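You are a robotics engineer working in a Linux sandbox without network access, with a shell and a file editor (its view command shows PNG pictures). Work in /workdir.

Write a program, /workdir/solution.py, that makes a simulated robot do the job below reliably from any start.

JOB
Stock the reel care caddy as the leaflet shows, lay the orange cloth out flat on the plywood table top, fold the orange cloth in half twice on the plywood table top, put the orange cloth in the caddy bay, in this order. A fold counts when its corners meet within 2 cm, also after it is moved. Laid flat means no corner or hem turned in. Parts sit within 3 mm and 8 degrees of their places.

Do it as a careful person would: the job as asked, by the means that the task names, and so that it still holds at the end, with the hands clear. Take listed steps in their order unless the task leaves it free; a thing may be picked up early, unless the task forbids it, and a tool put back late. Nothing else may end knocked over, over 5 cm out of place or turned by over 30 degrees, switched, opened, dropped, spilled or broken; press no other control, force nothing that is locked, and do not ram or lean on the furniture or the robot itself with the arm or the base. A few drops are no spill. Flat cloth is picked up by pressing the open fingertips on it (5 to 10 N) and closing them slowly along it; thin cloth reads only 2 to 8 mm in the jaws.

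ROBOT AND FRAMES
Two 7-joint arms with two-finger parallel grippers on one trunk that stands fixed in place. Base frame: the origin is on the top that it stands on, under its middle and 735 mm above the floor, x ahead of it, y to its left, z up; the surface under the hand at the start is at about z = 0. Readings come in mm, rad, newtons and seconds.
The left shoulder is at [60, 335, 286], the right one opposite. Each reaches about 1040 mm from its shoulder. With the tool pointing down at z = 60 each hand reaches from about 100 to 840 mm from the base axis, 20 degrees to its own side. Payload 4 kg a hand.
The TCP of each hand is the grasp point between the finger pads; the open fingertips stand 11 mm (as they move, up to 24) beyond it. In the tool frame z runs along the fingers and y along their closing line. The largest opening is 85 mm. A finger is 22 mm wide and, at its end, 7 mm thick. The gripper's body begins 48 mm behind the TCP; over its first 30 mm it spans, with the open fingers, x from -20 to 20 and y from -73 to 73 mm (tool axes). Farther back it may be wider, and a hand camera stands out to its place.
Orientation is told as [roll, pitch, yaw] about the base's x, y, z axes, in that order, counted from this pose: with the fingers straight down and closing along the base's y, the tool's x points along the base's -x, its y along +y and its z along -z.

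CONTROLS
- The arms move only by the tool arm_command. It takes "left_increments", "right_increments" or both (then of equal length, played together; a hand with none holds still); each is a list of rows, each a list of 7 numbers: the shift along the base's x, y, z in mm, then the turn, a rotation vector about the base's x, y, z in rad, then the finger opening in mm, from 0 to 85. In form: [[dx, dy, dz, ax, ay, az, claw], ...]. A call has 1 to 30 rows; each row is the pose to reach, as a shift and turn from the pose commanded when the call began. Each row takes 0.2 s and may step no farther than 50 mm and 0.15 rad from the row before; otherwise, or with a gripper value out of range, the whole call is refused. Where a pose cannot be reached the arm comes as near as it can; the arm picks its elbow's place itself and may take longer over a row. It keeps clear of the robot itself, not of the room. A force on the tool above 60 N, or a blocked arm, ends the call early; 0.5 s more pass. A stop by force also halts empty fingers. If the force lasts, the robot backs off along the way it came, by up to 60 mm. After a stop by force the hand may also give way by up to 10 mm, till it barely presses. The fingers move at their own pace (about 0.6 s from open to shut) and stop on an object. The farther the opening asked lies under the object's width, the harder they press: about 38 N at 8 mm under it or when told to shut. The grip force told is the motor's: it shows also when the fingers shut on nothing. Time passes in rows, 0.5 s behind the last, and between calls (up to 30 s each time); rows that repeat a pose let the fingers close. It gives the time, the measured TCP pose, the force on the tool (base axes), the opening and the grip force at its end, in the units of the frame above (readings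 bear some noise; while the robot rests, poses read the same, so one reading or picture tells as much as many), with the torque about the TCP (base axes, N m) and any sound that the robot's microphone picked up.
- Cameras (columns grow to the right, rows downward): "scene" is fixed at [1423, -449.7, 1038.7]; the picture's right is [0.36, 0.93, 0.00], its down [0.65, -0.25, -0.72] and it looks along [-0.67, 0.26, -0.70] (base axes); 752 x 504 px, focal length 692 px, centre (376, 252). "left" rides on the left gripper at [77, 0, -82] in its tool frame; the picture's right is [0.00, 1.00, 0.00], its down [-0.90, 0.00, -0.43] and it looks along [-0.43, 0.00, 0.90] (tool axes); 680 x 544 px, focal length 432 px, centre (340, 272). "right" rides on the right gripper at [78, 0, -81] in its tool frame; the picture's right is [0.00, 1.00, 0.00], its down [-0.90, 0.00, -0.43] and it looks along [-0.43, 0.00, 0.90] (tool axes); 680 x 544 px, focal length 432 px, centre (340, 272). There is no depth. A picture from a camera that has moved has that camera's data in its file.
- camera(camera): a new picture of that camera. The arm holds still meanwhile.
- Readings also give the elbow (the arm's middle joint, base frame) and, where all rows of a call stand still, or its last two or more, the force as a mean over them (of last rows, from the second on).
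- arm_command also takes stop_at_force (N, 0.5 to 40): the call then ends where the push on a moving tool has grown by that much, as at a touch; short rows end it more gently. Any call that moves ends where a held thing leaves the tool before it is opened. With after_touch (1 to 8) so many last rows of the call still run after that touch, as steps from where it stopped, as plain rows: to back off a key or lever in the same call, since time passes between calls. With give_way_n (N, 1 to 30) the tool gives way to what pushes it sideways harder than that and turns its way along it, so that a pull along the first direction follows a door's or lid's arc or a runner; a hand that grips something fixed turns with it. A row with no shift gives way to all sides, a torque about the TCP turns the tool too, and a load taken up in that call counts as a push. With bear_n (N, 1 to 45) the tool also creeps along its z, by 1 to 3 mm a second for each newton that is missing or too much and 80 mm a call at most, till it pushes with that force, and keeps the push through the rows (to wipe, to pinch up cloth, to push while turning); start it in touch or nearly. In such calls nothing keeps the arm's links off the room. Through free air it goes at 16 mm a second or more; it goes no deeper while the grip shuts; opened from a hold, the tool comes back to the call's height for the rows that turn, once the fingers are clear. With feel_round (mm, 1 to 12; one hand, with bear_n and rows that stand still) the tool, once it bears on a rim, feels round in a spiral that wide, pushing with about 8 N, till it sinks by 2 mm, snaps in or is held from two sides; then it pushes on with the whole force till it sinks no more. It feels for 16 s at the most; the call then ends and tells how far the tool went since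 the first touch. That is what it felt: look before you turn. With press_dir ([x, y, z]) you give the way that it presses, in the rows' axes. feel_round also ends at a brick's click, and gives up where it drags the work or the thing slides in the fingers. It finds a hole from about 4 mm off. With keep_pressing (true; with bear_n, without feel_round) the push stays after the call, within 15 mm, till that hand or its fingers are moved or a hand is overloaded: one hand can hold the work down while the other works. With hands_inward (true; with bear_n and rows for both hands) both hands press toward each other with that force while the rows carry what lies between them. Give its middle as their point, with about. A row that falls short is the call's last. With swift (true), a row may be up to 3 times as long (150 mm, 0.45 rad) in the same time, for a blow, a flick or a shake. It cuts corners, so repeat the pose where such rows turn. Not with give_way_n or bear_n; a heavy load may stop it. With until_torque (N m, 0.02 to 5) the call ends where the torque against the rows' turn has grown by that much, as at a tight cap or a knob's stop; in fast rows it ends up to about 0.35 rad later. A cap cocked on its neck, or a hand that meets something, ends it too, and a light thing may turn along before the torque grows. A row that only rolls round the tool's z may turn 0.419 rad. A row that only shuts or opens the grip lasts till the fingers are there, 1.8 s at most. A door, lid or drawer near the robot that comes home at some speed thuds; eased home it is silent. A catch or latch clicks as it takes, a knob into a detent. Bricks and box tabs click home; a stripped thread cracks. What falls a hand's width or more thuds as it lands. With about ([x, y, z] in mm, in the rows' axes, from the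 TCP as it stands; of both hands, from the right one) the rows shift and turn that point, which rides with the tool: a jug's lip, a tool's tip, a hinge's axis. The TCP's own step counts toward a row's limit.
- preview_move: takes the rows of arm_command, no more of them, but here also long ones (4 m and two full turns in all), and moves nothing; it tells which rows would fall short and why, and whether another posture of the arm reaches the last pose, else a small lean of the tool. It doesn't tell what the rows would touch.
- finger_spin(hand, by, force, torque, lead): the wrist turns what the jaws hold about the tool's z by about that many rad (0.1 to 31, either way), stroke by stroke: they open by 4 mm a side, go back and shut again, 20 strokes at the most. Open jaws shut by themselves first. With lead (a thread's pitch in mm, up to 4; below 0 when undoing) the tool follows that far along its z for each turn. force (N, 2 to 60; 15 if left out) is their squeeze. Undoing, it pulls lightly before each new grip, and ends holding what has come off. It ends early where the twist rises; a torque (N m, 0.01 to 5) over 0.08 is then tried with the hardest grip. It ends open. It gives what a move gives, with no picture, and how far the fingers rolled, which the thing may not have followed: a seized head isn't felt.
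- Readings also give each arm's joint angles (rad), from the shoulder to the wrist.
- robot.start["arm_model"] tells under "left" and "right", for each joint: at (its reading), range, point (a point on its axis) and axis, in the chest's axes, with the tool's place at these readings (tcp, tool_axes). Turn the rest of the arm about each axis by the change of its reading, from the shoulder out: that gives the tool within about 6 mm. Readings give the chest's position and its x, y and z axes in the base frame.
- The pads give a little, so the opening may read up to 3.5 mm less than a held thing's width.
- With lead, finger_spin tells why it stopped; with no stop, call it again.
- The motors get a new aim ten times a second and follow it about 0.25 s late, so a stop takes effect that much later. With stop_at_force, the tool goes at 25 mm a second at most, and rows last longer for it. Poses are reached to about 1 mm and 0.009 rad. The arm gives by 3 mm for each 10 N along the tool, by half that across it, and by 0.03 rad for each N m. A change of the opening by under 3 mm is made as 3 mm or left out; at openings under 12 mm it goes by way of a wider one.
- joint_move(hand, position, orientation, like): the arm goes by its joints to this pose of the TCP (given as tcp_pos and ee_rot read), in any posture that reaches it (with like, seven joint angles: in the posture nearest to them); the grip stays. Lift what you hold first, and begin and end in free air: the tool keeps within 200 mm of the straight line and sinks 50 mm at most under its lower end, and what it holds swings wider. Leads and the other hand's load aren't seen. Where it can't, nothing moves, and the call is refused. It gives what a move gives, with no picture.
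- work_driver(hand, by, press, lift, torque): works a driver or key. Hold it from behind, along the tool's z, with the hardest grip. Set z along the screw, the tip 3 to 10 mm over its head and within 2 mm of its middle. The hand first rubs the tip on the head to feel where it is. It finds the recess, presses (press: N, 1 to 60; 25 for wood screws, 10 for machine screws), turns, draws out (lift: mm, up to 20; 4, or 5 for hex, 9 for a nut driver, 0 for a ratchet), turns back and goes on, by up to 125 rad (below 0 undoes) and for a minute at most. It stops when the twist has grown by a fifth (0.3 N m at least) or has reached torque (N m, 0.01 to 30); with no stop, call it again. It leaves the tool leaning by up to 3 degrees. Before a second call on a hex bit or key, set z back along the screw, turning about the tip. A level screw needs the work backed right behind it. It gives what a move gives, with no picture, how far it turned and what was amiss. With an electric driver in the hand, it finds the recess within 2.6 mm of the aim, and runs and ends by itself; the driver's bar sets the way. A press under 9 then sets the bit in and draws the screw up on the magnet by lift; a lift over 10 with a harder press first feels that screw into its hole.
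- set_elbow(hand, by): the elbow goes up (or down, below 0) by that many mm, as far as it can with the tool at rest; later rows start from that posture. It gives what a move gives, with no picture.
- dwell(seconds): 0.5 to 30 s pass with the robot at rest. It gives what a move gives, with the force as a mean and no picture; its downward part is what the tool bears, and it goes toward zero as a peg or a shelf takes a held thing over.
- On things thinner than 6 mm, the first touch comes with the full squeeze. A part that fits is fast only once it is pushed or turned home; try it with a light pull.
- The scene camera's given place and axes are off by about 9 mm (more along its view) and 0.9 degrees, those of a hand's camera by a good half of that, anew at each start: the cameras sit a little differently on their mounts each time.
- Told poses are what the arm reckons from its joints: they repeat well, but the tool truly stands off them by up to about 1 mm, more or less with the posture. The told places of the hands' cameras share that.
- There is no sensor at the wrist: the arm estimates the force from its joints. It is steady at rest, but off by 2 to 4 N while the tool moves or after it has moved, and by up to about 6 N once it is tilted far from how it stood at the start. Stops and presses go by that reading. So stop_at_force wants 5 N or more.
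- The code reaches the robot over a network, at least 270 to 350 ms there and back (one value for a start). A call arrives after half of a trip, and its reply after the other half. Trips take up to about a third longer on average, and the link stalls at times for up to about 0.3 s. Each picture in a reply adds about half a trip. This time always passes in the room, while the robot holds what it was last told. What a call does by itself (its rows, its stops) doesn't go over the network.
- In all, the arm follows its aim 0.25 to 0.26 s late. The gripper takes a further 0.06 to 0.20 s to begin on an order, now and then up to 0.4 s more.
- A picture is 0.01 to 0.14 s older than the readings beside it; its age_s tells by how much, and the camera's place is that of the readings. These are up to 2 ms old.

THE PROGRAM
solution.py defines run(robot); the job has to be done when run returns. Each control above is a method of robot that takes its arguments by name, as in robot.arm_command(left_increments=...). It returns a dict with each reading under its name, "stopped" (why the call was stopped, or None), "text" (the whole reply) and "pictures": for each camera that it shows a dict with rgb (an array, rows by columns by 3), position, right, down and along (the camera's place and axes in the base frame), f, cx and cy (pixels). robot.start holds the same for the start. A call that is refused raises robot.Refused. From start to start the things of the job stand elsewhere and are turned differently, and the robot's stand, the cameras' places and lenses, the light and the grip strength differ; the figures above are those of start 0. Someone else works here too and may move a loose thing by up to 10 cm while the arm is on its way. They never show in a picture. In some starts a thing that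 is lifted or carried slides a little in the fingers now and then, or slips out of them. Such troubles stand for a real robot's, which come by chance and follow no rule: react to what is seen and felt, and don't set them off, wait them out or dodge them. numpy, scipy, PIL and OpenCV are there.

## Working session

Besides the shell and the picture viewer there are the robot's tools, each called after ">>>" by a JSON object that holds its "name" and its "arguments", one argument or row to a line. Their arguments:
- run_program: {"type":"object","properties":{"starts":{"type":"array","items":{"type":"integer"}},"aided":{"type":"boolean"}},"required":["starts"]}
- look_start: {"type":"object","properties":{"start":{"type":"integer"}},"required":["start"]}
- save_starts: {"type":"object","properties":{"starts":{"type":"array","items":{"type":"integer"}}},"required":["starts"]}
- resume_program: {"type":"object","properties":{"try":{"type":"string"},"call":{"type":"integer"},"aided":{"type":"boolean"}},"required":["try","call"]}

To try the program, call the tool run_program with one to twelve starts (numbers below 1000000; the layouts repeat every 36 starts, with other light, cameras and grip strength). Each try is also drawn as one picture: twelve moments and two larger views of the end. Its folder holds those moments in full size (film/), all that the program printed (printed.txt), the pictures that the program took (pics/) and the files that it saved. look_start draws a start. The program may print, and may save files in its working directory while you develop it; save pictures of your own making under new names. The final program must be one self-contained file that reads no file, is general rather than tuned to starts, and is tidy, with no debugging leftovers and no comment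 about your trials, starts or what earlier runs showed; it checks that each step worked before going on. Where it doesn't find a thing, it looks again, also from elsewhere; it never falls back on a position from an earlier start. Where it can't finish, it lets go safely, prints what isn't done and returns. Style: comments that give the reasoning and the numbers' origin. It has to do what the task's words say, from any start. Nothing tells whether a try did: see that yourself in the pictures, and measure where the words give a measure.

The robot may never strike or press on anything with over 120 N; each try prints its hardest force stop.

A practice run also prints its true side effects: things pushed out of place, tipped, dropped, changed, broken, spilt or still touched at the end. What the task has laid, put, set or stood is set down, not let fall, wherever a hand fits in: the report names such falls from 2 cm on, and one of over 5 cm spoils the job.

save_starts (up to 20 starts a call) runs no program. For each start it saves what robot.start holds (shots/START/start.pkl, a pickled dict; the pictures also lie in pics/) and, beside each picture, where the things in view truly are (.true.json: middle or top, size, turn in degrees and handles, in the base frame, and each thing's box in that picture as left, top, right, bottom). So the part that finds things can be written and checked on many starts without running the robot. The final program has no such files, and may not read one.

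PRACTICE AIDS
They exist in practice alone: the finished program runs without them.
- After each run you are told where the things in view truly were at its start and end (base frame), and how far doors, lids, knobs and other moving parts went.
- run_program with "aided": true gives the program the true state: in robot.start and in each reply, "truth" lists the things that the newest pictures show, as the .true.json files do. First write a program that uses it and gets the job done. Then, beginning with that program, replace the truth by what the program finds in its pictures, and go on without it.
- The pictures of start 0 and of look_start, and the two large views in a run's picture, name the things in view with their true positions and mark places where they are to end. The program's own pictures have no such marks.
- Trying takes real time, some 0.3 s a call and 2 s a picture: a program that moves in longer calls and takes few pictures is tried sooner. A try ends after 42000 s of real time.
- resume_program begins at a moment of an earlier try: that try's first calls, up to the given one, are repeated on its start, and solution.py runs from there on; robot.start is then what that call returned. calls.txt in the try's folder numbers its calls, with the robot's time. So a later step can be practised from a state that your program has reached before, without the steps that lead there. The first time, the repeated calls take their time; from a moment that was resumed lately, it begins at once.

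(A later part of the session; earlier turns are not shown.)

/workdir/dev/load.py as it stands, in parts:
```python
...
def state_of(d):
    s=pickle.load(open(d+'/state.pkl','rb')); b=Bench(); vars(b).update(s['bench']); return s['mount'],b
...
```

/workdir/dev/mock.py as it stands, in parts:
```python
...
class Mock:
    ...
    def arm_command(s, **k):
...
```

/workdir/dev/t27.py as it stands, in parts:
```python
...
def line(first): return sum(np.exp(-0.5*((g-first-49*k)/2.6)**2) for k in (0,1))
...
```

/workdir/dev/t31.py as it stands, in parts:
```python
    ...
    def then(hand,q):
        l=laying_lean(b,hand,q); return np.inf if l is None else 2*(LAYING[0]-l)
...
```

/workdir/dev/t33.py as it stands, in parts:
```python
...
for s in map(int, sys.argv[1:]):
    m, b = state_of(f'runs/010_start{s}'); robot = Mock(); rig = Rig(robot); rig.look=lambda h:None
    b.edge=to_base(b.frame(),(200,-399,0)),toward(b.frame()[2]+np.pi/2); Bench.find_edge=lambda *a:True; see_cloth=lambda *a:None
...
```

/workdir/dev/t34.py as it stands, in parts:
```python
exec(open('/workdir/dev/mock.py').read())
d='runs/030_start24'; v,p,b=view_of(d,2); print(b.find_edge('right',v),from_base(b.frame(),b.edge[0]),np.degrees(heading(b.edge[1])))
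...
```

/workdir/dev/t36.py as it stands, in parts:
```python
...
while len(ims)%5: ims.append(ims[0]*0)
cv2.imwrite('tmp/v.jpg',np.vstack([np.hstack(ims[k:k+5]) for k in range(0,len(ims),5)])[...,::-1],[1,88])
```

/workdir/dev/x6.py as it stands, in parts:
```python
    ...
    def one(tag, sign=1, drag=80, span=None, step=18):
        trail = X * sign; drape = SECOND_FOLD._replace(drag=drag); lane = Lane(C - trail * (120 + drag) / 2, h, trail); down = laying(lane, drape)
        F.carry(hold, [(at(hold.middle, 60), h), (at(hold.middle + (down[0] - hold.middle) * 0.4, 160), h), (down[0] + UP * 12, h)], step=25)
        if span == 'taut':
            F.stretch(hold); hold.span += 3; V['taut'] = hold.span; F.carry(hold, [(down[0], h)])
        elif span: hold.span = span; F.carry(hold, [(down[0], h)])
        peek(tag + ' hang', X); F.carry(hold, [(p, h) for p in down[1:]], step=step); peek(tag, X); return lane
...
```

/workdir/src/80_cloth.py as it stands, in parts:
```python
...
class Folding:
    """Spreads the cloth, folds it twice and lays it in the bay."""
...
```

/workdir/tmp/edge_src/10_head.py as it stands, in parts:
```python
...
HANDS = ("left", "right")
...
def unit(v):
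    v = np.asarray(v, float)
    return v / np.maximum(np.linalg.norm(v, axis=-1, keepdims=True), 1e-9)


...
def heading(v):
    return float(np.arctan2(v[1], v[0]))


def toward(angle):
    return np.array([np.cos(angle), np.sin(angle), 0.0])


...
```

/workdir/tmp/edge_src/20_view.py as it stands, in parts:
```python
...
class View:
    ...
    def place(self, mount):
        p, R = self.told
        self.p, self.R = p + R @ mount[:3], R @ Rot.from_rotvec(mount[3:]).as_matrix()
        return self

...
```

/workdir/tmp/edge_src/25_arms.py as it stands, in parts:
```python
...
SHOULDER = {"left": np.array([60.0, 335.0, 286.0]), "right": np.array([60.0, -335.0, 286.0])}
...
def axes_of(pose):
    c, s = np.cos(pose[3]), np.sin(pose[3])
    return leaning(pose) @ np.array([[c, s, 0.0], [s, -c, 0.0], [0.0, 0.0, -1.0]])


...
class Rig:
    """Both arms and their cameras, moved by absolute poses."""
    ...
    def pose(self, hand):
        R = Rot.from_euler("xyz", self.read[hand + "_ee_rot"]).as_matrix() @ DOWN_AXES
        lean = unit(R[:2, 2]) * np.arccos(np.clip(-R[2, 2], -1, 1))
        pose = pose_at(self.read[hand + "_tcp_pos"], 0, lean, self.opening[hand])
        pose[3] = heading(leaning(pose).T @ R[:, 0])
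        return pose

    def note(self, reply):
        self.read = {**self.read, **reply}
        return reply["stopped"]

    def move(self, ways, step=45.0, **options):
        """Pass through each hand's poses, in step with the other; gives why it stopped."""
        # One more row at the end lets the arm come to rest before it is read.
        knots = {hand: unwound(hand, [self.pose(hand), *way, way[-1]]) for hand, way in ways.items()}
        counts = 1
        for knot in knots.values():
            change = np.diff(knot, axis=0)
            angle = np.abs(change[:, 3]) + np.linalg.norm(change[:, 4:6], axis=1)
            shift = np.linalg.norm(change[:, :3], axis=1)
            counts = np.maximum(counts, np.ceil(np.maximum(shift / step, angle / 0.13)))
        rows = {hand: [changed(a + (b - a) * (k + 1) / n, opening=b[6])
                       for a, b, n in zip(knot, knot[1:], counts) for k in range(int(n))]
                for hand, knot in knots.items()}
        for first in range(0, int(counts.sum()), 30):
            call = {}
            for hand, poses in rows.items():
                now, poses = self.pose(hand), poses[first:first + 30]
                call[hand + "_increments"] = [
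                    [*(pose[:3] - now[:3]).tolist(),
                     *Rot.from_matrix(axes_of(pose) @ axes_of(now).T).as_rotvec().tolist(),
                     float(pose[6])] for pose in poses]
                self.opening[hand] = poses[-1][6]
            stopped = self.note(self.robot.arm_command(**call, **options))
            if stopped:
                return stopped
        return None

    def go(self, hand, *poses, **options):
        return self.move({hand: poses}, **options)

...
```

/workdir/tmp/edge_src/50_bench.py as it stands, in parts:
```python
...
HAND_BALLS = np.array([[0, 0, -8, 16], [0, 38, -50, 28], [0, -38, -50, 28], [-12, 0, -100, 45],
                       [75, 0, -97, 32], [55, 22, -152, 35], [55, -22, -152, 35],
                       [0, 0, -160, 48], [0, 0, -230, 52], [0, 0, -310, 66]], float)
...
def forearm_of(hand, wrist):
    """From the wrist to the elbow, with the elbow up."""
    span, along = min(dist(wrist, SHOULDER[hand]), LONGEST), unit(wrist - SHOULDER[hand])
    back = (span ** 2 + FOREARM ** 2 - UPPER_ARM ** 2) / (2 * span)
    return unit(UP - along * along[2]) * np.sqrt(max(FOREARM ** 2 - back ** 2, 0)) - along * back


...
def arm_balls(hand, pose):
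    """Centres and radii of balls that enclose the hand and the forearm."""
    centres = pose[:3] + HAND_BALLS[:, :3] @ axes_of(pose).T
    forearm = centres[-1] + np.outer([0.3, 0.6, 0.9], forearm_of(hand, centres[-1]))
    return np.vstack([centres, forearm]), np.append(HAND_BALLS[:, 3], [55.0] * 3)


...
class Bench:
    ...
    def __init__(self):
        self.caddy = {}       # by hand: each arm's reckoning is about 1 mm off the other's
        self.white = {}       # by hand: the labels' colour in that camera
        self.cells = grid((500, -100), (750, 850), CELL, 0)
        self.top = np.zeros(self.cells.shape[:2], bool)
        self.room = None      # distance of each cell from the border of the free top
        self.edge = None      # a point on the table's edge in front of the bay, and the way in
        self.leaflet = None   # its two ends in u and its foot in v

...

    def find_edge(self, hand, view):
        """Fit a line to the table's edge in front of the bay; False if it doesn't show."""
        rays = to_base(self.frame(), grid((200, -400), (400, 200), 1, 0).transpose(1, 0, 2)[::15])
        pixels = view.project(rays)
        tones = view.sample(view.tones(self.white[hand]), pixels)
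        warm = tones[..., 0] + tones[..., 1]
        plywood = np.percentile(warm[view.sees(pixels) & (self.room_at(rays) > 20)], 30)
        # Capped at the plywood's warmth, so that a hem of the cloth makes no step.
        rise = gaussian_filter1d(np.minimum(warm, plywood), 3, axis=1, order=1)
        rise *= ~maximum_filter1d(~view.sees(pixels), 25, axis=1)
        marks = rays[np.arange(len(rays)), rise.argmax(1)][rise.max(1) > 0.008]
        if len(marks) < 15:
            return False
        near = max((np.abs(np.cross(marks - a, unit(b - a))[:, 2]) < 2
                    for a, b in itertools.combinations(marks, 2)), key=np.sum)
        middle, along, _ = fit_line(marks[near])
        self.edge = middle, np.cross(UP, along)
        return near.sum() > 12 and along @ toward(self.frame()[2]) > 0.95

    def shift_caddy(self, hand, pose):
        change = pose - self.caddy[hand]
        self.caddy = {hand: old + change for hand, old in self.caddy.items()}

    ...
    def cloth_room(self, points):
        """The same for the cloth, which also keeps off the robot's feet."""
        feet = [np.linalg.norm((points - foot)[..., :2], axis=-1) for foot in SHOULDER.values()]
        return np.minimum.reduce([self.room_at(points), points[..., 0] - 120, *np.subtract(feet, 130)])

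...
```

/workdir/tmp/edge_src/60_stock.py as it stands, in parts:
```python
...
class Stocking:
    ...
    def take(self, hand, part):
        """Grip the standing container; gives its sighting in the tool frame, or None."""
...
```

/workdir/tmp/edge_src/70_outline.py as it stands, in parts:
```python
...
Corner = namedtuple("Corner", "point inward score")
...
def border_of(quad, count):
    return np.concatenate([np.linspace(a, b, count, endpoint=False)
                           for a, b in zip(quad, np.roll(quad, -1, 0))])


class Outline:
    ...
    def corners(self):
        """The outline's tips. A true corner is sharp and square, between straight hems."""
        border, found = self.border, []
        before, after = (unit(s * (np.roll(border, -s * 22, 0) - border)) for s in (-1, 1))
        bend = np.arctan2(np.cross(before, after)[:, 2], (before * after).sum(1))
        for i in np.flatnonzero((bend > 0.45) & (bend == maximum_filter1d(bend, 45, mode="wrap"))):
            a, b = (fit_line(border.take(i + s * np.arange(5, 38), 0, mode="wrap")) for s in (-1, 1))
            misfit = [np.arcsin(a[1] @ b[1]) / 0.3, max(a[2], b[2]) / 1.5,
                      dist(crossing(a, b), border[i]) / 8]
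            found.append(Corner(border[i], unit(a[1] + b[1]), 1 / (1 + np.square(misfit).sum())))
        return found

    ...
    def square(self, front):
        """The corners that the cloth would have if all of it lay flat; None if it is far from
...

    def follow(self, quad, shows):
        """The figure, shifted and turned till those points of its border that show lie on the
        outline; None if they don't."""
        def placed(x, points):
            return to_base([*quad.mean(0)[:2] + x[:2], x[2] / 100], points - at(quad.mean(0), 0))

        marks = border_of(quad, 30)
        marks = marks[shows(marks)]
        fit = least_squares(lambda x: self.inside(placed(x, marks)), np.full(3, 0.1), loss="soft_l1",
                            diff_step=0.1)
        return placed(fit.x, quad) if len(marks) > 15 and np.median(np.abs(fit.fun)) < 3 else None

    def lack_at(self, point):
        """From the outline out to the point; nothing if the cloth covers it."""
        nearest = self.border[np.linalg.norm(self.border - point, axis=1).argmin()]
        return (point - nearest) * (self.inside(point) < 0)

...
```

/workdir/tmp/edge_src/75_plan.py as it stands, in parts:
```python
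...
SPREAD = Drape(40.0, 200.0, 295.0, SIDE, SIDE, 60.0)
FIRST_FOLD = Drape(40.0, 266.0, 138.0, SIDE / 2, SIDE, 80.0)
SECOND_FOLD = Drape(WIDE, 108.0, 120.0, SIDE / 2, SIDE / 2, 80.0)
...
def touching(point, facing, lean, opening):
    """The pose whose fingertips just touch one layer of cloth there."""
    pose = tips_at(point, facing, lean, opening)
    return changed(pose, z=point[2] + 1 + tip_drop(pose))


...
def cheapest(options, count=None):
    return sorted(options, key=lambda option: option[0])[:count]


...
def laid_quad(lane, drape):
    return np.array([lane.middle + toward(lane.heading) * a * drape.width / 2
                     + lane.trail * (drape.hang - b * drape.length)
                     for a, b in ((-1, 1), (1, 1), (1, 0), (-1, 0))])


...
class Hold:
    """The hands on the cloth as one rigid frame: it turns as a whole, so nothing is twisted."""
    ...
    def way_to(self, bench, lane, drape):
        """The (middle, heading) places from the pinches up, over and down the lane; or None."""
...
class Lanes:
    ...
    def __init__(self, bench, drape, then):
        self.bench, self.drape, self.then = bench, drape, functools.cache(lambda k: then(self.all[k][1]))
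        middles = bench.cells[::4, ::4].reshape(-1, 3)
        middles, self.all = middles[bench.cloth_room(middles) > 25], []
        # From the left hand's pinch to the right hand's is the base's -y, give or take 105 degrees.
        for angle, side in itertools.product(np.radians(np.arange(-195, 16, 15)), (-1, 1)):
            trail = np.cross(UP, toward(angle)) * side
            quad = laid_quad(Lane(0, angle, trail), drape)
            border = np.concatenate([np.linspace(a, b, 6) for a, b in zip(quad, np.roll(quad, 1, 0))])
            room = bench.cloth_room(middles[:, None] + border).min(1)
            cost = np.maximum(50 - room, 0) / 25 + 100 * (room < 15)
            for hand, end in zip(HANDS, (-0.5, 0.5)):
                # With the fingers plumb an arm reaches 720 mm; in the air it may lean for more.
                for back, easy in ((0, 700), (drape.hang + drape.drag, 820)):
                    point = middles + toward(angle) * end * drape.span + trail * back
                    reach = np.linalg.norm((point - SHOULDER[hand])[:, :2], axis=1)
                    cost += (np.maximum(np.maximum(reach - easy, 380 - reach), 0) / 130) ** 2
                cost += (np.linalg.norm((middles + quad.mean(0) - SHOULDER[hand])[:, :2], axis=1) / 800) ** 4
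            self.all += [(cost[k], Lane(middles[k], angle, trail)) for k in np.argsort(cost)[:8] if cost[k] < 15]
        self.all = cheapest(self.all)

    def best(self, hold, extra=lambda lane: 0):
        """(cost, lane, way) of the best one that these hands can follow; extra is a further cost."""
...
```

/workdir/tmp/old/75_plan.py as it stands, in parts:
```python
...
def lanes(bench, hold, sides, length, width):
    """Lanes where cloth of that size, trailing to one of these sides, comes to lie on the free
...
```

```bash
cd /workdir && sed -n '/#37 picture/,/#80 /p' runs/029_start0/log.txt | sed -e 's/q3,5,6,7[^|]*//g' -e 's/  */ /g' | cut -c1-200; grep -A16 "NOTE fold" runs/029_start3/log.txt | sed -e 's/q3,5,6,7[^|]*//g' -e 's/  */ /g' | cut -c1-260
```

```text
 #37 picture right
EV {"kind": "look", "n": 37, "t": 119, "area": 0.7760249739854318, "quad": [[590.29, -216.39], [745.3, -312.18], [963.65, -92.82], [699.77, 77.91]], "own": [[582.0, -211.0, 1.0], [791.0, -291.0, 8.0],
EV {"kind": "spread", "n": 37, "t": 119, "flip": -1, "offset": 30}
NOTE spread -2.07 [(array([696., 27.]), 0), (array([ 610., -191.]), -10)] Lane(middle=array([610., -10., 0.]), heading=np.float64(-1.5707963267948966), trail=array([ 1., 0., -0.])) over -1.0
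 #38 124s/1070r | l [696.5 26. 92.7] F[ 0 0 -2] w39.5 g0 | r [ 610.3 -190.5 92.6] F[-1 0 2] w39.9 g0 
 #39 125s/1074r | l [695.4 26.6 45.4] F[ 0 -1 -2] w39.5 g0 | r [ 610.1 -190.5 44.8] F[0 2 2] w39.9 g0 
 #40 127s/1081r | l [695.4 27.7 27.2] F[ 1 -1 0] w39.5 g0 | r [ 610.1 -190.3 27.9] F[-1 0 3] w39.9 g0 
 #41 131s/1109r {'bear_n': 8, 'press_dir': [0, 0, -1]} | l [691.2 9.6 25.8] F[1 3 8] w2.8 g12 | r [ 621.6 -174.8 25.8] F[-3 0 7] w2.8 g9 
 #42 132s/1123r | l [688.8 8.4 29.9] F[ 2 0 -2] w2.8 g12 | r [ 620.6 -173.5 32.5] F[-1 1 1] w2.8 g8 
 #43 136s/1167r | l [688.4 11.1 363.3] F[-1 -2 -1] w2.8 g12 | r [ 616.7 -173.8 361.6] F[-1 1 1] w2.8 g8 
 #44 138s/1187r {'stop_at_force': 6} | l [693.1 23.1 364. ] F[ 0 -2 -2] w2.8 g12 | r [ 610.4 -188.1 362.2] F[1 2 0] w2.8 g8 
 #45 140s/1202r {'stop_at_force': 6} | l [692.9 22.2 363. ] F[-2 -5 0] w2.8 g12 | r [ 609.7 -189. 362.2] F[2 3 1] w2.8 g8 
NOTE stretch 214 4.2
 #46 145s/1258r | l [969.8 104.6 342.4] F[-1 -1 -2] w2.8 g12 | r [ 970.2 -125.2 341.6] F[-1 2 0] w2.8 g9 
 #47 146s/1272r dwell {'seconds': 0.5}
 #48 153s/1338r | l [610. 96.8 38.8] F[ 1 0 -2] w2.8 g12 | r [ 610.1 -117.2 38.6] F[0 2 1] w2.8 g8 
 #49 154s/1354r | l [609.7 97.1 29.9] F[ 2 -1 0] w2.8 g12 | r [ 610.7 -116.9 30.9] F[0 1 0] w2.8 g8 
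 #50 158s/1399r {'bear_n': 5, 'press_dir': [0, 0, -1]} | l [611.5 119.9 22.8] F[-1 -1 5] w47.9 g1 | r [ 606.3 -139.4 23.1] F[0 3 5] w47.9 g1 
 #51 160s/1416r | l [610.6 121.7 118.8] F[ 0 -1 1] w47.6 g0 | r [ 605.5 -140.4 120.9] F[-1 0 1] w47.9 g0 
 #52 164s/1427r | l [379.7 399.3 450. ] F[ 0 -2 -1] w85.0 g0 | r [662.8 -50.7 413.9] F[1 2 0] w84.7 g0 
 #53 picture right
 #54 167s/1436r | l [380.1 400.5 449.8] F[ 3 -2 -2] w85.0 g0 | r [646.3 -57.7 492.6] F[0 2 0] w84.7 g0 
 #55 picture right
EV {"kind": "look", "n": 55, "t": 167, "area": 1.0074817898022892, "quad": [[595.46, 145.8], [596.58, -167.79], [901.88, -162.77], [907.75, 147.35]], "own": [[590.0, -164.0, 1.0], [903.0, -160.0, 8.0]
 #56 171s/1450r | l [537.8 166.3 155.8] F[-1 0 0] w85.0 g0 | r [ 380. -399.9 449.7] F[-1 4 1] w84.7 g0 
 #57 picture left
NOTE corner [595. 146.] lack 3 overview 3
 #58 175s/1462r | l [380.3 398.9 449.5] F[ 1 -1 -1] w85.0 g0 | r [ 540.8 -185.6 114.6] F[-2 1 1] w84.7 g0 
 #59 picture right
NOTE corner [ 597. -168.] lack 3 overview 3
 #60 179s/1474r | l [380.2 400.4 449.7] F[ 0 -2 -1] w85.0 g0 | r [ 843.8 -175. 114.4] F[1 0 0] w84.7 g0 
 #61 picture right
NOTE corner [ 902. -163.] lack 3 overview 2
 #62 184s/1489r | l [849.6 159.7 114.7] F[-1 -1 0] w85.0 g0 | r [ 380.2 -399.4 450.2] F[0 3 1] w84.7 g0 
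 #63 picture left
NOTE corner [908. 147.] lack 4 overview 6
EV {"kind": "flat", "n": 63, "t": 184}
NOTE fold 2.64 [[751.42, 122.62, 24.93, -1.58, -0.0, -0.24, 40.0], [749.42, -139.75, 24.1, -1.58, 0.0, 0.12, 40.0]] Lane(middle=array([ 390., -190., 0.]), heading=np.float64(0.0), trail=array([-0., -1
 #64 190s/1507r | l [752. 123.3 94.7] F[ 1 -2 0] w39.5 g0 | r [ 749.1 -140.1 93.8] F[-1 1 2] w40.2 g0 
 #65 191s/1512r | l [751.6 122.6 47. ] F[0 0 0] w39.5 g0 | r [ 749.1 -139. 46.1] F[0 1 1] w40.2 g0 
 #66 193s/1518r | l [751. 122.5 30.3] F[ 0 -1 -1] w39.5 g0 | r [ 749.5 -140.7 29.4] F[-1 2 1] w40.2 g0 
 #67 198s/1568r {'bear_n': 8, 'press_dir': [0, 0, -1]} | l [752.7 121.4 27.2] F[ 0 -1 8] w2.4 g37 | r [ 750.9 -139.2 25.9] F[-2 1 8] w2.1 g38 
 #68 199s/1586r | l [750.9 122. 31.4] F[ 1 -2 -1] w2.1 g38 | r [ 750. -140.7 30.6] F[ 1 3 -1] w2.1 g38 
 #69 206s/1681r | l [ 449.3 -156.8 204.8] F[ 2 -3 -1] w2.1 g38 | r [ 650.5 -326.6 205.8] F[1 2 1] w2.1 g38 
 #70 210s/1729r | l [ 279.6 -389.9 204.1] F[ 0 0 -1] w2.4 g38 | r [ 532.4 -422.3 205. ] F[2 1 1] w2.1 g38 
 #71 211s/1745r dwell {'seconds': 0.5}
 #72 214s/1775r | l [ 274.3 -381.9 189.8] F[ 0 0 -1] w2.4 g38 | r [ 529.1 -401. 183. ] F[ 0 0 -1] w2.1 g38 
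 #73 216s/1793r | l [ 274.8 -370. 289.7] F[ 0 -2 -1] w20.3 g0 | r [ 528.9 -388.9 283.6] F[0 0 0] w19.9 g0 
 #74 221s/1804r | l [379.7 400.2 449.7] F[-2 -1 -1] w85.0 g0 
 #75 224s/1811r | r [ 329.4 -266.4 255.5] F[0 0 2] w85.0 g0 
 #76 picture right
 #77 229s/1823r | l [380.2 400.6 450.8] F[ 0 -1 0] w85.0 g0 | r [675. -67.4 490. ] F[-1 1 2] w85.0 g0 
 #78 picture right
 #79 232s/1831r | l [379.9 399.9 450.2] F[ 0 -1 -2] w85.0 g0 | r [ 694.5 -266.6 492.3] F[1 2 1] w85.0 g0 
 #80 picture right
NOTE fold 3.6 [[652.37, -56.66, 25.41, -0.62, 0.3, -0.21, 40.0], [859.25, -204.26, 25.27, -0.62, 0.5, -0.35, 40.0]] Lane(middle=array([ 390., -310., 0.]), heading=np.float64(0.0), trail=array([0., 1., 0.]))
 #52 148s/1218r | l [651.5 -57.2 84.9] F[ 1 -1 0] w85.3 g0 | r [ 859.2 -204. 86.6] F[ 0 1 -2] w85.3 g0 
 #53 150s/1224r | l [652.2 -56.3 37.8] F[ 1 -1 1] w85.3 g0 | r [ 859.7 -203.8 38.6] F[ 2 -1 0] w85.3 g0 
 #54 152s/1232r | l [652.2 -56.9 19.6] F[ 2 -1 2] w85.3 g0 | r [ 858.8 -204.7 20.5] F[ 0 -2 1] w85.3 g0 
 #55 157s/1290r {'bear_n': 8, 'press_dir': [0, 0, -1]} | l [654.5 -58.7 26.7] F[ 0 -2 8] w2.9 g38 | r [ 861.7 -204.2 27.3] F[-1 -4 8] w3.2 g28 
 #56 158s/1309r | l [652.8 -56.7 32.7] F[ 2 -2 0] w2.9 g37 | r [ 858.8 -205. 28.8] F[ 1 -1 -3] w3.2 g29 
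 #57 165s/1423r | l [323.2 -68.9 205.2] F[2 0 1] w2.9 g37 | r [580.1 -94.9 205.6] F[ 4 -3 1] w3.2 g28 
 #58 167s/1458r | l [259.4 -71.8 189.7] F[2 0 1] w2.9 g37 | r [519.8 -72. 189.7] F[ 1 -2 1] w3.2 g28 
 #59 168s/1487r dwell {'seconds': 0.5}
 #60 173s/1571r | l [ 260.6 -310.2 37.6] F[2 0 1] w2.9 g38 | r [ 519.5 -310.4 38.1] F[1 0 0] w3.2 g29 
 #61 175s/1596r | l [ 260.7 -321.5 57.9] F[2 0 0] w19.4 g0 | r [ 520. -322.1 74.2] F[ 2 -1 -1] w20.5 g0 
 #62 176s/1607r | l [ 260.5 -321.7 67.4] F[2 0 0] w19.4 g0 | r [ 520. -322.4 101.9] F[ 0 -1 -2] w20.5 g0 
 #63 178s/1613r | l [ 261. -321. 83.7] F[2 1 0] w85.3 g0 | r [ 519.4 -322.3 116.5] F[ 2 -3 1] w85.3 g0 
 #64 179s/1616r | l [ 260.9 -321.2 87.9] F[1 0 0] w85.3 g0 | r [ 520.5 -322.9 122.7] F[ 1 -1 -1] w85.3 g0 
 #65 180s/1619r | l [ 260.5 -321.4 93.8] F[ 1 0 -1] w85.3 g0 | r [ 519.5 -322.7 130. ] F[ 1 -1 -2] w85.3 g0 
 #66 181s/1623r | l [ 260.6 -321.6 97.7] F[ 1 -1 -1] w85.3 g0 | r [ 519.5 -322.7 130.4] F[ 2 0 -1] w85.3 g0 
 #67 182s/1627r | l [ 260.6 -321.4 97.4] F[ 1 -1 -1] w85.3 g0 | r [ 519.5 -322.7 130.3] F[ 2 0 -1] w85.3 g0 
```

```bash
cd /workdir && cat dev/x1.py && cat src/60_stock.py && sed -n 1,40p src/30_caddy.py
```

```text
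def dev_run(robot):
    """stock, but first topple a container on purpose to practise the recovery"""
    start = int(os.getcwd().split('start')[-1]); rng = np.random.default_rng(start)
    rig = Rig(robot); bench = survey(rig); st = Stocking(rig, bench)
    victim = PARTS[start % 7]; carry = st.carry; done = []
    def sabotage(hand, part, held):
        if part is victim and not done:
            done.append(1); p = rig.pose(hand); a = rng.uniform(0, 2 * np.pi); q = changed(p, z=170)
            if start % 3:
                q2 = pose_at(to_base(bench.frame(), (rng.uniform(-70, 70), rng.uniform(-60, 0), 150)), p[3], toward(a) * 0.6, p[6])
                rig.go(hand, q, reaching(hand, q2)); rig.go(hand, changed(rig.pose(hand), opening=85)); rig.wait(2)
                rig.look(hand); print('DROPPED', robot.truth.get(part.name)); return
            rig.go(hand, changed(p, by=6 * toward(p[3]) + 2 * UP), changed(p, by=UP * 14 * 1.0))
            q = rig.pose(hand); q[4:6] += 0.25 * toward(p[3])[:2]; rig.go(hand, q)
            rig.go(hand, changed(q, by=-20 * UP), stop_at_force=16); print('SWUNG')
        carry(hand, part, held)
    st.carry = sabotage
    st.stock()
    for hand in HANDS: park(rig, bench, hand)
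# ---------------------------------------------------------------------------- stocking

SURE = 0.33             # likeness: a container in plain view gives over 0.4, other things under 0.3
GRIP_HEIGHT = 48.0      # TCP over the foot: the fingertips clear the rack, the palm the caps
HOVER = 80.0            # over the grip: the fingertips pass over all caps

Grip = namedtuple("Grip", "merit room pose")


def hole_of(part, caddy, z=HOLE_Z):
    return to_base(caddy, (HOLE_U[part.hole], HOLE_V, z))


def in_its_hole(view, maps, part, caddy):
    """Whether the picture shows the container upright and fully down in its own hole."""
    rim = hole_of(part, caddy, RACK_Z)
    down = sharpen(view, maps, sunk(part, RACK_Z - HOLE_Z), rim, UP)
    on_top = sharpen(view, maps, part, rim, UP)
    return down.score > max(0.28, on_top.score) and dist(down.foot, rim) < 3.5


def finger_balls(pose):
    """The two fingers and their links as centres and radii."""
    balls = np.array([[0, side * (pose[6] / 2 + out), z, r] for side in (-1, 1) for out, z, r in
                      ((4, 14, 8), (5, 0, 10), (8, -15, 12), (20, -35, 17))])
    return pose[:3] + balls[:, :3] @ axes_of(pose).T, balls[:, 3]


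def in_tool(pose, sighting):
    """The sighting in the tool frame, once the pads have centred the container between them."""
    R = axes_of(pose)
    return Sighting((sighting.foot - pose[:3]) @ R * [1, 0, 1],
                    unit(sighting.axis @ R * [1, 0, 1]), sighting.score)


def upright(held, foot, facing, opening):
    """The pose that has the held container upright with its foot there."""
    pose = pose_at(foot, facing, toward(facing) * np.arctan2(held.axis[0], -held.axis[2]), opening)
    return changed(pose, by=-axes_of(pose) @ held.foot)


class Stocking:
    """Stands the containers in their holes, one after the other."""

    def __init__(self, rig, bench):
        self.rig, self.bench = rig, bench
        self.seen = {}        # by hole: the last sighting of each container that is still out
        self.seated = set()
        self.refuted = []     # (hole, foot) of sightings that a close look didn't bear out

    def hand_for(self, *points):
        """The arm on the bay's side works clear of the leaflet; it is taken if it reaches."""
        def strain(hand):
            spans = [dist(p[:2], SHOULDER[hand][:2]) for p in points]
            behind = from_base(self.bench.frame(), SHOULDER[hand])[1] > 0
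            return max(0, max(spans) - 690, SHORTEST - min(spans)) + behind

        return min(HANDS, key=strain)

    def look(self, hand):
        view = self.rig.look(hand)
        return view, paint_maps(view, self.bench.white[hand])

    def missing(self):
        return [part for part in PARTS if part.hole not in self.seated | set(self.seen)]

    def known(self):
        return {hole: Sighting(hole_of(PARTS[hole], self.bench.frame()), UP, 1.0)
                for hole in self.seated} | self.seen

    def gap(self, part, centres, radii):
        """How far these balls keep off the other containers, each taken as a chain of balls."""
        balls = [[0, 0, -1000, 0]]
        for hole, (foot, axis, _) in self.known().items():
            r, height = PARTS[hole].radius, height_of(PARTS[hole])
            if hole != part.hole:
                balls += [[*(foot + axis * s), r] for s in np.linspace(r / 2, height - r / 2, 9)]
        balls = np.array(balls)
        return (np.linalg.norm(centres[:, None] - balls[:, :3], axis=2)
                - balls[:, 3] - radii[:, None]).min()

    def spot_all(self, hand, centre):
        """Note where one new picture shows the containers that are missing."""
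        view, maps = self.look(hand)
        self.bench.follow_caddy(hand, view)
        caddy = self.bench.caddy[hand]
        rests = places(caddy, centre, 200, 3.0)
        rests = rests[np.where(rests[:, 2] > 0, True, self.bench.room_at(rests) > 10)]
        for hole, sighting in self.known().items():
            blank_out(view, maps, PARTS[hole], sighting)
        # The black and the white one come last: the others' caps and labels look like them.
        for part in sorted(self.missing(), key=lambda p: p.bands[0][2] in ("black", "white")):
            here = rests
            for foot in (foot for hole, foot in self.refuted if hole == part.hole):
                here = here[np.linalg.norm(here - foot, axis=1) > 25]
            sighting = find_standing(view, maps, part, here)
            if sighting.score < 0.45:
                if in_its_hole(view, maps, part, caddy):
                    self.seated.add(part.hole)
                    continue
                sighting = max(sighting, find_lying(view, maps, part, here), key=lambda s: s.score)
            if sighting.score > SURE:
                self.seen[part.hole] = sighting
                blank_out(view, maps, part, sighting)

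    def search(self):
        """Look at the bay from several sides, then round the caddy, till all containers show."""
        self.seen = {}
        for u, v in ((0, -26), (0, 90), (0, -230), (240, 0), (-240, 0)):
            spot = to_base(self.bench.frame(), (u, v, 0))
            hand = self.hand_for(spot)
            park(self.rig, self.bench, other(hand))
            for turned in (-1.1, 1.1, 0, -1.9, 1.9):
                # From 70 mm beyond the spot the camera looks back at it and sees things' sides.
                beyond = 70 * toward(heading(outward(hand, spot)) + turned)
                pose = above(hand, at(spot + beyond, 290), turned)
                if can_take(hand, pose) and self.bench.clearance(hand, pose) > 20:
                    travel(self.rig, self.bench, hand, pose)
                    self.spot_all(hand, spot)
                if not self.missing():
                    return
        self.refuted = []

    def top_grips(self, hand, part, foot):
        """Grips from above; closing across the rack's line is best, as so it goes in the hole."""
        along = self.bench.caddy[hand][2]
        for angle in np.radians(np.arange(-90, 91, 15)):
            pose = reaching(hand, pose_at(foot + UP * GRIP_HEIGHT, along + angle,
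                                          opening=2 * part.radius + 23))
            if can_take(hand, pose):
                room = min(self.gap(part, *finger_balls(pose)),
                           self.bench.clearance(hand, pose) + 10, 6)
                yield Grip(room - abs(angle), room, pose)

    def side_grips(self, hand, part, sighting):
        """Grips across a fallen container, with the fingers leaning toward its foot."""
        caddy, (foot, axis, _) = self.bench.caddy[hand], sighting
        along, body = unit(at(axis, 0)), [z for z, r, _ in part.bands if r == part.radius][-1]
        across = np.cross(UP, along)
        for lean, back, s, aside in itertools.product(
                np.radians([45, 35, 25, 15]), (0, np.pi), (min(body - 10, 42), 26), (0, -7, 7)):
            point = foot + axis * s
            pose = pose_at(point + across * aside, heading(along) + back, -along * lean,
                           2 * part.radius + 21)
            pose[:3] -= 10 * axes_of(pose)[:, 2]
            # The shut fingertips stay 2 mm off whatever lies under them.
            tips = [point + across * (aside + side * (part.radius + out))
                    for side in (-1, 1) for out in (12, 18)]
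            lowest = floor_under(caddy, np.array(tips)).max() + 2
            raised = max(0, lowest + tip_drop(changed(pose, opening=2 * part.radius)) - pose[2])
            pose[2] += raised
            if can_take(hand, pose) and lowest < point[2] + part.radius / 3:
                balls = [np.concatenate(pair) for pair in
                         zip(finger_balls(pose), (b[1:] for b in arm_balls(hand, pose)))]
                room = min(self.gap(part, *balls), self.bench.clearance(hand, pose) + 22, 8)
                yield Grip(room + 4 * lean - 0.2 * raised - 0.1 * abs(aside) + 0.05 * s, room, pose)

    def best_grip(self, hand, part, sighting):
        grips = (self.top_grips(hand, part, sighting.foot) if sighting.axis[2] == 1
                 else self.side_grips(hand, part, sighting))
        return max(grips, key=lambda grip: grip.merit, default=Grip(-np.inf, -np.inf, None))

    def close_on(self, hand, part):
        rig, width = self.rig, 2 * part.radius
        # 5 mm under its width presses with about 20 N: enough, and no harm to a thin tube.
        rig.go(hand, *(changed(rig.pose(hand), opening=width + d) for d in (5, -5)))
        return self.holds(hand, part)

    def holds(self, hand, part):
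        return (self.rig.read[hand + "_grip_force"] > 8
                and abs(self.rig.width(hand) - 2 * part.radius) < 4)

    def let_go(self, hand, part):
        rig = self.rig
        here = changed(rig.pose(hand), opening=max(rig.opening[hand], 2 * part.radius + 13))
        rig.go(hand, here)
        back = here[:3] - axes_of(here)[:, 2] * HOVER   # out along the fingers
        rig.go(hand, reaching(hand, pose_at(back, here[3], here[4:6], here[6])))

    def look_at_grip(self, hand, part, held):
        view, maps = self.look(hand)
        return view, find_in_grip(view, maps, part, self.rig.pose(hand), held)

    def stand_at(self, hand, part, held, foot, facing):
        """Carry what is held over the caps to that place, set it down upright and let go."""
        rig, opening = self.rig, self.rig.opening[hand]
        high = upright(held, at(foot, TALLEST + 25), facing, opening)
        rig.go(hand, changed(rig.pose(hand), z=max(high[2], 190)), high, step=25)
        if self.holds(hand, part):
            held = self.look_at_grip(hand, part, held)[1]
            rig.go(hand, upright(held, foot + 20 * UP, facing, opening), step=25)
            rig.feel_down(hand, upright(held, foot - 6 * UP, facing, opening), 6)
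        self.let_go(hand, part)

    def take(self, hand, part):
        """Grip the standing container; gives its sighting in the tool frame, or None."""
        rig, foot = self.rig, self.seen[part.hole].foot
        grip = self.best_grip(hand, part, self.seen[part.hole]).pose
        # Someone may move it at any time: look from above, and again from between the fingers.
        # From 20 mm aside the camera sees enough of even the squat jar's side.
        hover = changed(grip, opening=WIDE, by=UP * HOVER + 20 * toward(grip[3]))
        travel(rig, self.bench, hand, reaching(hand, hover))
        sighting = find_standing(*self.look(hand), part, places(self.bench.caddy[hand], foot, 21, 2))
        if sighting.score < SURE:
            self.refuted.append((part.hole, foot))
            return None
        self.seen[part.hole], grip = sighting, changed(grip, by=sighting.foot - foot)
        rig.go(hand, reaching(hand, changed(grip, by=UP * HOVER)))
        if rig.feel_down(hand, grip, 8):
            sighting = sharpen(*self.look(hand), part, sighting.foot, UP)
            # The palm hides the cap now, so the likeness is lower.
            if sighting.score > 0.2 and self.close_on(hand, part):
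                return in_tool(rig.pose(hand), sighting)
        self.let_go(hand, part)
        return None

    def low_way(self, part, start):
        """A way for the foot, just over the rack, between the others to its hole; or None."""
        caddy = self.bench.frame()
        across = toward(caddy[2] + np.pi / 2) * (part.radius + 4)
        outline = np.array([UP * 10, UP * 30, UP * 45 + across, UP * 45 - across])
        radii = np.array([part.radius, part.radius, 13, 13])

        def room(way):
            points = np.concatenate([np.linspace(a, b, 16) for a, b in zip(way, way[1:])])
            return self.gap(part, (points[:, None] + outline).reshape(-1, 3), np.tile(radii, 48))

        # Over to a lane that runs along the rack, down that lane, and square to the hole.
        end = HOLE_U[part.hole]
        ways = [np.vstack([start, to_base(caddy, [[u, v, z], [end, v, z], [end, HOLE_V, z]])])
                for u, v, z in grid((0, 20), (130, 70), 10, start[2]).reshape(-1, 3)]
        best = max(ways, key=lambda way: min(room(way), 8) - 0.01 * sum(map(dist, way, way[1:])))
        return best if room(best) > 3 else None

    def carry(self, hand, part, held):
        """Bring the container over its hole, the foot 14 mm over the rim."""
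        rig, caddy, grip = self.rig, self.bench.caddy[hand], self.rig.pose(hand)
        start, end, way = self.seen[part.hole].foot, hole_of(part, caddy, RACK_Z + 14), None
        # Carried low it has little way to fall; otherwise it goes over all the caps.
        if abs(wrap(caddy[2] - grip[3])) < 0.1 and not self.missing() and start[2] == BAY_Z:
            way = self.low_way(part, at(start, end[2]))
        if way is not None:
            rig.go(hand, *(upright(held, p, caddy[2], grip[6]) for p in way), stop_at_force=10)
        if way is None or dist(rig.pose(hand)[:3], upright(held, end, caddy[2], 0)[:3]) > 5:
            high = upright(held, at(end, max(TALLEST, start[2]) + 22), caddy[2], grip[6])
            if self.holds(hand, part):
                rig.go(hand, changed(rig.pose(hand), z=high[2]), high,
                       upright(held, end + 10 * UP, caddy[2], grip[6]), step=25)

    def insert(self, hand, part, held):
        """Lower the container into its hole and let go; gives None then, else how it is held."""
        rig, opening = self.rig, self.rig.opening[hand]
        for attempt in range(3):
            if not self.holds(hand, part):
                break
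            # It may have slid on the way, and the caddy stands loose: look at both.
            view, held = self.look_at_grip(hand, part, held)
            if not self.bench.check_caddy(hand, view):
                break
            caddy = self.bench.caddy[hand]
            over, down = (upright(held, hole_of(part, caddy, z), caddy[2], opening)
                          for z in (RACK_Z + 5, HOLE_Z - 8))
            rig.go(hand, changed(over, z=max(over[2], rig.pose(hand)[2])))
            rig.go(hand, over, down, stop_at_force=6)
            if attempt and rig.pose(hand)[2] > down[2] + 14 and self.holds(hand, part):
                rig.go(hand, rig.pose(hand), bear_n=8, feel_round=3)
                rig.go(hand, changed(rig.pose(hand), z=down[2]), stop_at_force=6)
            if rig.pose(hand)[2] < down[2] + 14:   # on the rim it would be 28 mm short
                self.let_go(hand, part)
                return None
            rig.go(hand, changed(rig.pose(hand), z=over[2] + 8))
        return held

    def seat(self, hand, part):
        rig, bench, held = self.rig, self.bench, self.take(hand, part)
        if held is None:
            return
        self.refuted, facing = [], rig.pose(hand)[3]
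        self.carry(hand, part, held)
        held = self.insert(hand, part, held)
        if held is None:
            rig.go(hand, changed(rig.pose(hand), opening=WIDE, by=15 * toward(bench.caddy[hand][2])))
            view, maps = self.look(hand)
            if bench.check_caddy(hand, view) and in_its_hole(view, maps, part, bench.caddy[hand]):
                self.seated.add(part.hole)
        elif self.holds(hand, part):
            self.stand_at(hand, part, held, self.seen[part.hole].foot, facing)   # to start afresh
        else:
            self.let_go(hand, part)

    def stand_up(self, hand, part):
        """Pick up a fallen container, turn it upright and stand it on the free table top."""
        rig, bench, sighting, looks = self.rig, self.bench, self.seen[part.hole], []
        middle = sighting.foot + sighting.axis * height_of(part) / 2
        for turned in (-1.2, 1.2):
            beyond = 10 * toward(heading(outward(hand, middle)) + turned)
            travel(rig, bench, hand, above(hand, at(middle + beyond, 150), turned))
            looks.append(self.look(hand))
        sighting = fit_freely(looks, part, sighting)
        grip = self.best_grip(hand, part, sighting).pose
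        if sighting.score < 0.28 or grip is None:
            self.refuted.append((part.hole, self.seen[part.hole].foot))
            return
        travel(rig, bench, hand, reaching(hand, changed(grip, z=TALLEST + 50)))
        if not rig.feel_down(hand, grip, 7):
            rig.go(hand, changed(rig.pose(hand), by=3 * UP))
        if not self.close_on(hand, part):
            self.let_go(hand, part)
            return
        self.refuted, grip, options = [], rig.pose(hand), []
        held = in_tool(grip, sighting)
        for foot, facing in itertools.product(places(bench.frame(), bench.frame(), 280, 40),
                                              np.radians(np.arange(0, 360, 30))):
            if (bench.room_at(foot) > 60 and 350 < dist(foot[:2], SHOULDER[hand][:2]) < 660
                    and abs(from_base(bench.frame(), foot)[0]) < 220):   # short of the cloth
                pose = upright(held, foot, facing, grip[6])
                if all(can_take(hand, changed(pose, by=UP * up)) for up in (0, 140)):
                    room = min(bench.clearance(hand, pose, TALLEST),
                               self.gap(part, *arm_balls(hand, pose)), 30)
                    options.append((room - 0.02 * dist(foot, middle)
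                                    - 3 * abs(wrap(facing - grip[3])), foot, facing))
        if options:
            self.stand_at(hand, part, held, *max(options, key=lambda option: option[0])[1:])
        else:
            self.let_go(hand, part)

    def stock(self):
        """Go on till all containers stand in their holes."""
        for _ in range(4 * len(PARTS)):
            if self.missing():
                self.search()
            jobs = [(self.hand_for(sighting.foot, hole_of(PARTS[hole], self.bench.frame())),
                     PARTS[hole], sighting) for hole, sighting in sorted(self.seen.items())]
            # In the leaflet's order, except that one which is hemmed in waits for the others.
            rooms = [min(self.best_grip(*job).room, 0) for job in jobs]
            if not jobs or max(rooms) < -15:
                break
            hand, part, sighting = jobs[np.argmax(rooms)]
            park(self.rig, self.bench, other(hand))
            (self.seat if sighting.axis[2] == 1 else self.stand_up)(hand, part)
            del self.seen[part.hole]
        left = [part.name for part in PARTS if part.hole not in self.seated]
        if left:
            raise Trouble("not in the caddy's holes: " + ", ".join(left))


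# --------------------------------------------------------------------------- the caddy

# The caddy's build, measured on calibrated pictures of it.
CADDY_HALF = np.array([139.0, 135.0])
BAY_MIDDLE, BAY_HALF, BAY_Z = np.array([0.0, -26.0]), np.array([131.0, 101.0]), 8.0
RACK_V, RACK_HALF_WIDTH, RACK_Z = 105.0, 30.0, 28.0
HOLE_U = np.array([-107.0, -59.0, -15.5, 24.0, 59.5, 91.0, 119.0])
HOLE_D = np.array([39.0, 34.0, 30.0, 26.0, 22.0, 18.0, 15.0])
HOLE_V, HOLE_Z = 108.0, 8.0
LABEL_V, LABEL_HALF = 82.0, np.array([12.75, 4.8])


def rack_edges():
    """Points on the holes' rims and the labels' borders, with normals from dark to light."""
    ring = np.array([toward(a)[:2] for a in np.arange(24) * np.pi / 12])
    points, normals = [], []
    for u, d in zip(HOLE_U, HOLE_D):
        points += list([u, HOLE_V] + ring * d / 2)
        normals += list(ring)
        for s in (-1, 1):
            points += [[u + 4.5 * k, LABEL_V + s * LABEL_HALF[1]] for k in range(-2, 3)]
            points += [[u + s * LABEL_HALF[0], LABEL_V + 2.5 * k] for k in (-1, 1)]
            normals += [[0, -s]] * 5 + [[-s, 0]] * 2
    return np.array([at(p, RACK_Z) for p in points]), np.array([at(n, 0) for n in normals])


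RACK_POINTS, RACK_NORMALS = rack_edges()


def find_rack(view, centre, half, angles):
    """Match dark holes beside white labels in a top view; gives (correlation, caddy pose)."""
    step = 2.5
    ground = grid(centre, (half, half), step, RACK_Z)
    pixels = view.project(ground)
    top = view.sample(view.grey, pixels)
    top = (top - cv2.GaussianBlur(top, (0, 0), 20 / step)) * view.sees(pixels)
    patch = grid((0, 0), (140, 140), step, 0)
    best = -1.0, None
    for angle in angles:
        u, v, _ = np.moveaxis(patch @ turn(angle) + [0, RACK_V, 0], -1, 0)
```

```bash
cd /workdir && python3 - <<'E'
import re
def sub(f,a,b,count=1):
    s=open(f).read(); assert a in s,(f,a); open(f,'w').write(s.replace(a,b,count))
def cut(f,a,b):
    s=open(f).read(); i=s.index(a); j=s.index(b,i); open(f,'w').write(s[:i]+s[j:])
sub('src/25_arms.py','''            stopped = self.note(self.robot.arm_command(**call, **options))
            if stopped:
''','''            try:
                stopped = self.note(self.robot.arm_command(**call, **options))
            except self.robot.Refused as refusal:   # the call before has fallen short
                self.opening = openings
                return str(refusal)
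            if stopped:
''')
sub('src/25_arms.py','''            call = {}
''','''            call, openings = {}, dict(self.opening)
''')
sub('src/50_bench.py','''    """Centres and radii of balls that enclose the hand and the forearm."""
    centres = pose[:3] + HAND_BALLS[:, :3] @ axes_of(pose).T
    forearm = centres[-1] + np.outer([0.3, 0.6, 0.9], forearm_of(hand, centres[-1]))
    return np.vstack([centres, forearm]), np.append(HAND_BALLS[:, 3], [55.0] * 3)
''','''    """Centres and radii of balls that enclose the hand and the arm."""
    centres = pose[:3] + HAND_BALLS[:, :3] @ axes_of(pose).T
    elbow = centres[-1] + forearm_of(hand, centres[-1])
    links = [np.linspace(centres[-1], elbow, 5)[1:], np.linspace(elbow, SHOULDER[hand], 6)[1:]]
    return np.vstack([centres, *links]), np.append(HAND_BALLS[:, 3], [55.0] * 4 + [65.0] * 5)
''')
cut('src/50_bench.py','    def find_edge(','    def shift_caddy(')
sub('src/50_bench.py','''        self.edge = None      # a point on the table's edge in front of the bay, and the way in
''','')
cut('src/70_outline.py','    def follow(','    def lack_at(')
sub('src/70_outline.py','''        """The outline's tips. A true corner is sharp and square, between straight hems."""''',
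'''        """The outline's tips. A true corner is sharp and square, between straight hems; or it
        ends a narrow point of bunched cloth, while a fold makes a wide one."""''')
sub('src/70_outline.py','''            found.append(Corner(border[i], unit(a[1] + b[1]), 1 / (1 + np.square(misfit).sum())))
''','''            arms = unit(border.take([i - 70, i + 70], 0, mode="wrap") - border[i])
            spread = np.arctan2(np.cross(arms[1], arms[0])[2], arms[0] @ arms[1]) % (2 * np.pi)
            found.append(Corner(border[i], unit(a[1] + b[1]),
                                1 / (1 + np.square(misfit).sum()) - 0.35 * (spread - np.pi / 2)))
''')
sub('src/75_plan.py','''            border = np.concatenate([np.linspace(a, b, 6) for a, b in zip(quad, np.roll(quad, 1, 0))])
            room = bench.cloth_room(middles[:, None] + border).min(1)
            cost = np.maximum(50 - room, 0) / 25 + 100 * (room < 15)
''','''            # The hem comes down farther back and is dragged to its place.
            room, landing = (bench.cloth_room(middles[:, None] + border_of(quad, 5) + trail * back).min(1)
                             for back in (0, drape.drag - 20))
            cost = np.maximum(60 - np.minimum(room, landing + 15), 0) / 20 + 100 * (room < 28) + 100 * (landing < 15)
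''')
sub('src/75_plan.py','''reach - easy, 380 - reach)''','''reach - easy, 430 - reach)''')
E
cat > dev/t38.py <<'E'
exec(open('/workdir/dev/mock.py').read())
ims=[]
for s in map(int, sys.argv[1:]):
    m, b = state_of(f'runs/010_start{s}'); F = Folding(Rig(Mock()), b); row=[]
    for drape in (SPREAD, FIRST_FOLD, SECOND_FOLD):
        L=F.lanes[drape]; t=time.time(); res=[]; seen={}
        for k,(c,l) in enumerate(L.all[:160]):
            key=(round(l.heading,2),round(heading(l.trail),2)); seen[key]=seen.get(key,0)+1
            if seen[key]>3: continue
            h=Hold({hand:touching(l.middle+toward(l.heading)*e*drape.span,l.heading+(np.pi/2 if drape==SPREAD else 0 if e>0 else np.pi),toward(l.heading)*(-e*0.7*(drape==SECOND_FOLD)),40) for hand,e in zip(HANDS,(-.5,.5))})
            if h.way_to(b,l,drape): res.append((c+L.then(k),c,l))
        res=cheapest(res); best={}
        for r in res: best.setdefault(round(np.degrees(heading(r[2].trail))),r)
        print(s,drape.hang,len(L.all),'%.1fs'%(time.time()-t),' '.join('%d:%.1f(%.1f)@%d,%d'%(a,r[0],r[1],*laid_quad(r[2],drape).mean(0)[:2]) for a,r in list(best.items())[:9]))
        im=np.repeat(((b.cloth_room(b.cells)>0)*120+80).astype(np.uint8)[...,None],3,2); im=cv2.resize(im,None,fx=1.5,fy=1.5,interpolation=0); px=lambda q:((np.array(q)[...,:2]-b.cells[0,0,:2])*0.3).astype(np.int32)
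        for j,r in enumerate(list(best.values())[:6]):
            q=laid_quad(r[2],drape); col=[(255,0,0),(0,160,0),(0,0,255),(255,0,255),(0,200,200),(200,120,0)][j]; cv2.polylines(im,[px(q)],True,col,1); cv2.line(im,tuple(px(q[0]).tolist()),tuple(px(q[1]).tolist()),col,3)
        for h in HANDS: cv2.circle(im,tuple(px(SHOULDER[h]).tolist()),5,(0,0,0),-1)
        row.append(im[::-1][60:,60:])
    ims.append(np.vstack(row))
cv2.imwrite('tmp/v.jpg',np.hstack(ims)[...,::-1])
E
python3 dev/t38.py 0 24 1 31
```

```text
0 295.0 153 0.1s 
0 138.0 240 0.1s 
0 120.0 240 0.1s 
24 295.0 159 0.1s 
24 138.0 240 0.1s 
24 120.0 240 0.1s 
1 295.0 98 0.3s 45:2.3(2.2)@528,-391 30:2.4(2.3)@471,-440 -150:2.6(2.5)@508,-420 15:3.4(3.2)@485,-433 -165:5.0(4.8)@554,-406
1 138.0 240 0.1s -30:2.9(2.2)@522,-340
1 120.0 240 0.1s 
31 295.0 142 0.3s 45:3.6(3.4)@548,-431 30:4.1(3.6)@631,-380 -150:4.5(4.1)@588,-420 15:5.6(5.2)@445,-533 -165:7.3(6.5)@534,-506
31 138.0 240 0.1s -30:3.6(2.8)@522,-380 150:5.6(4.9)@577,-379
31 120.0 240 0.1s 
```

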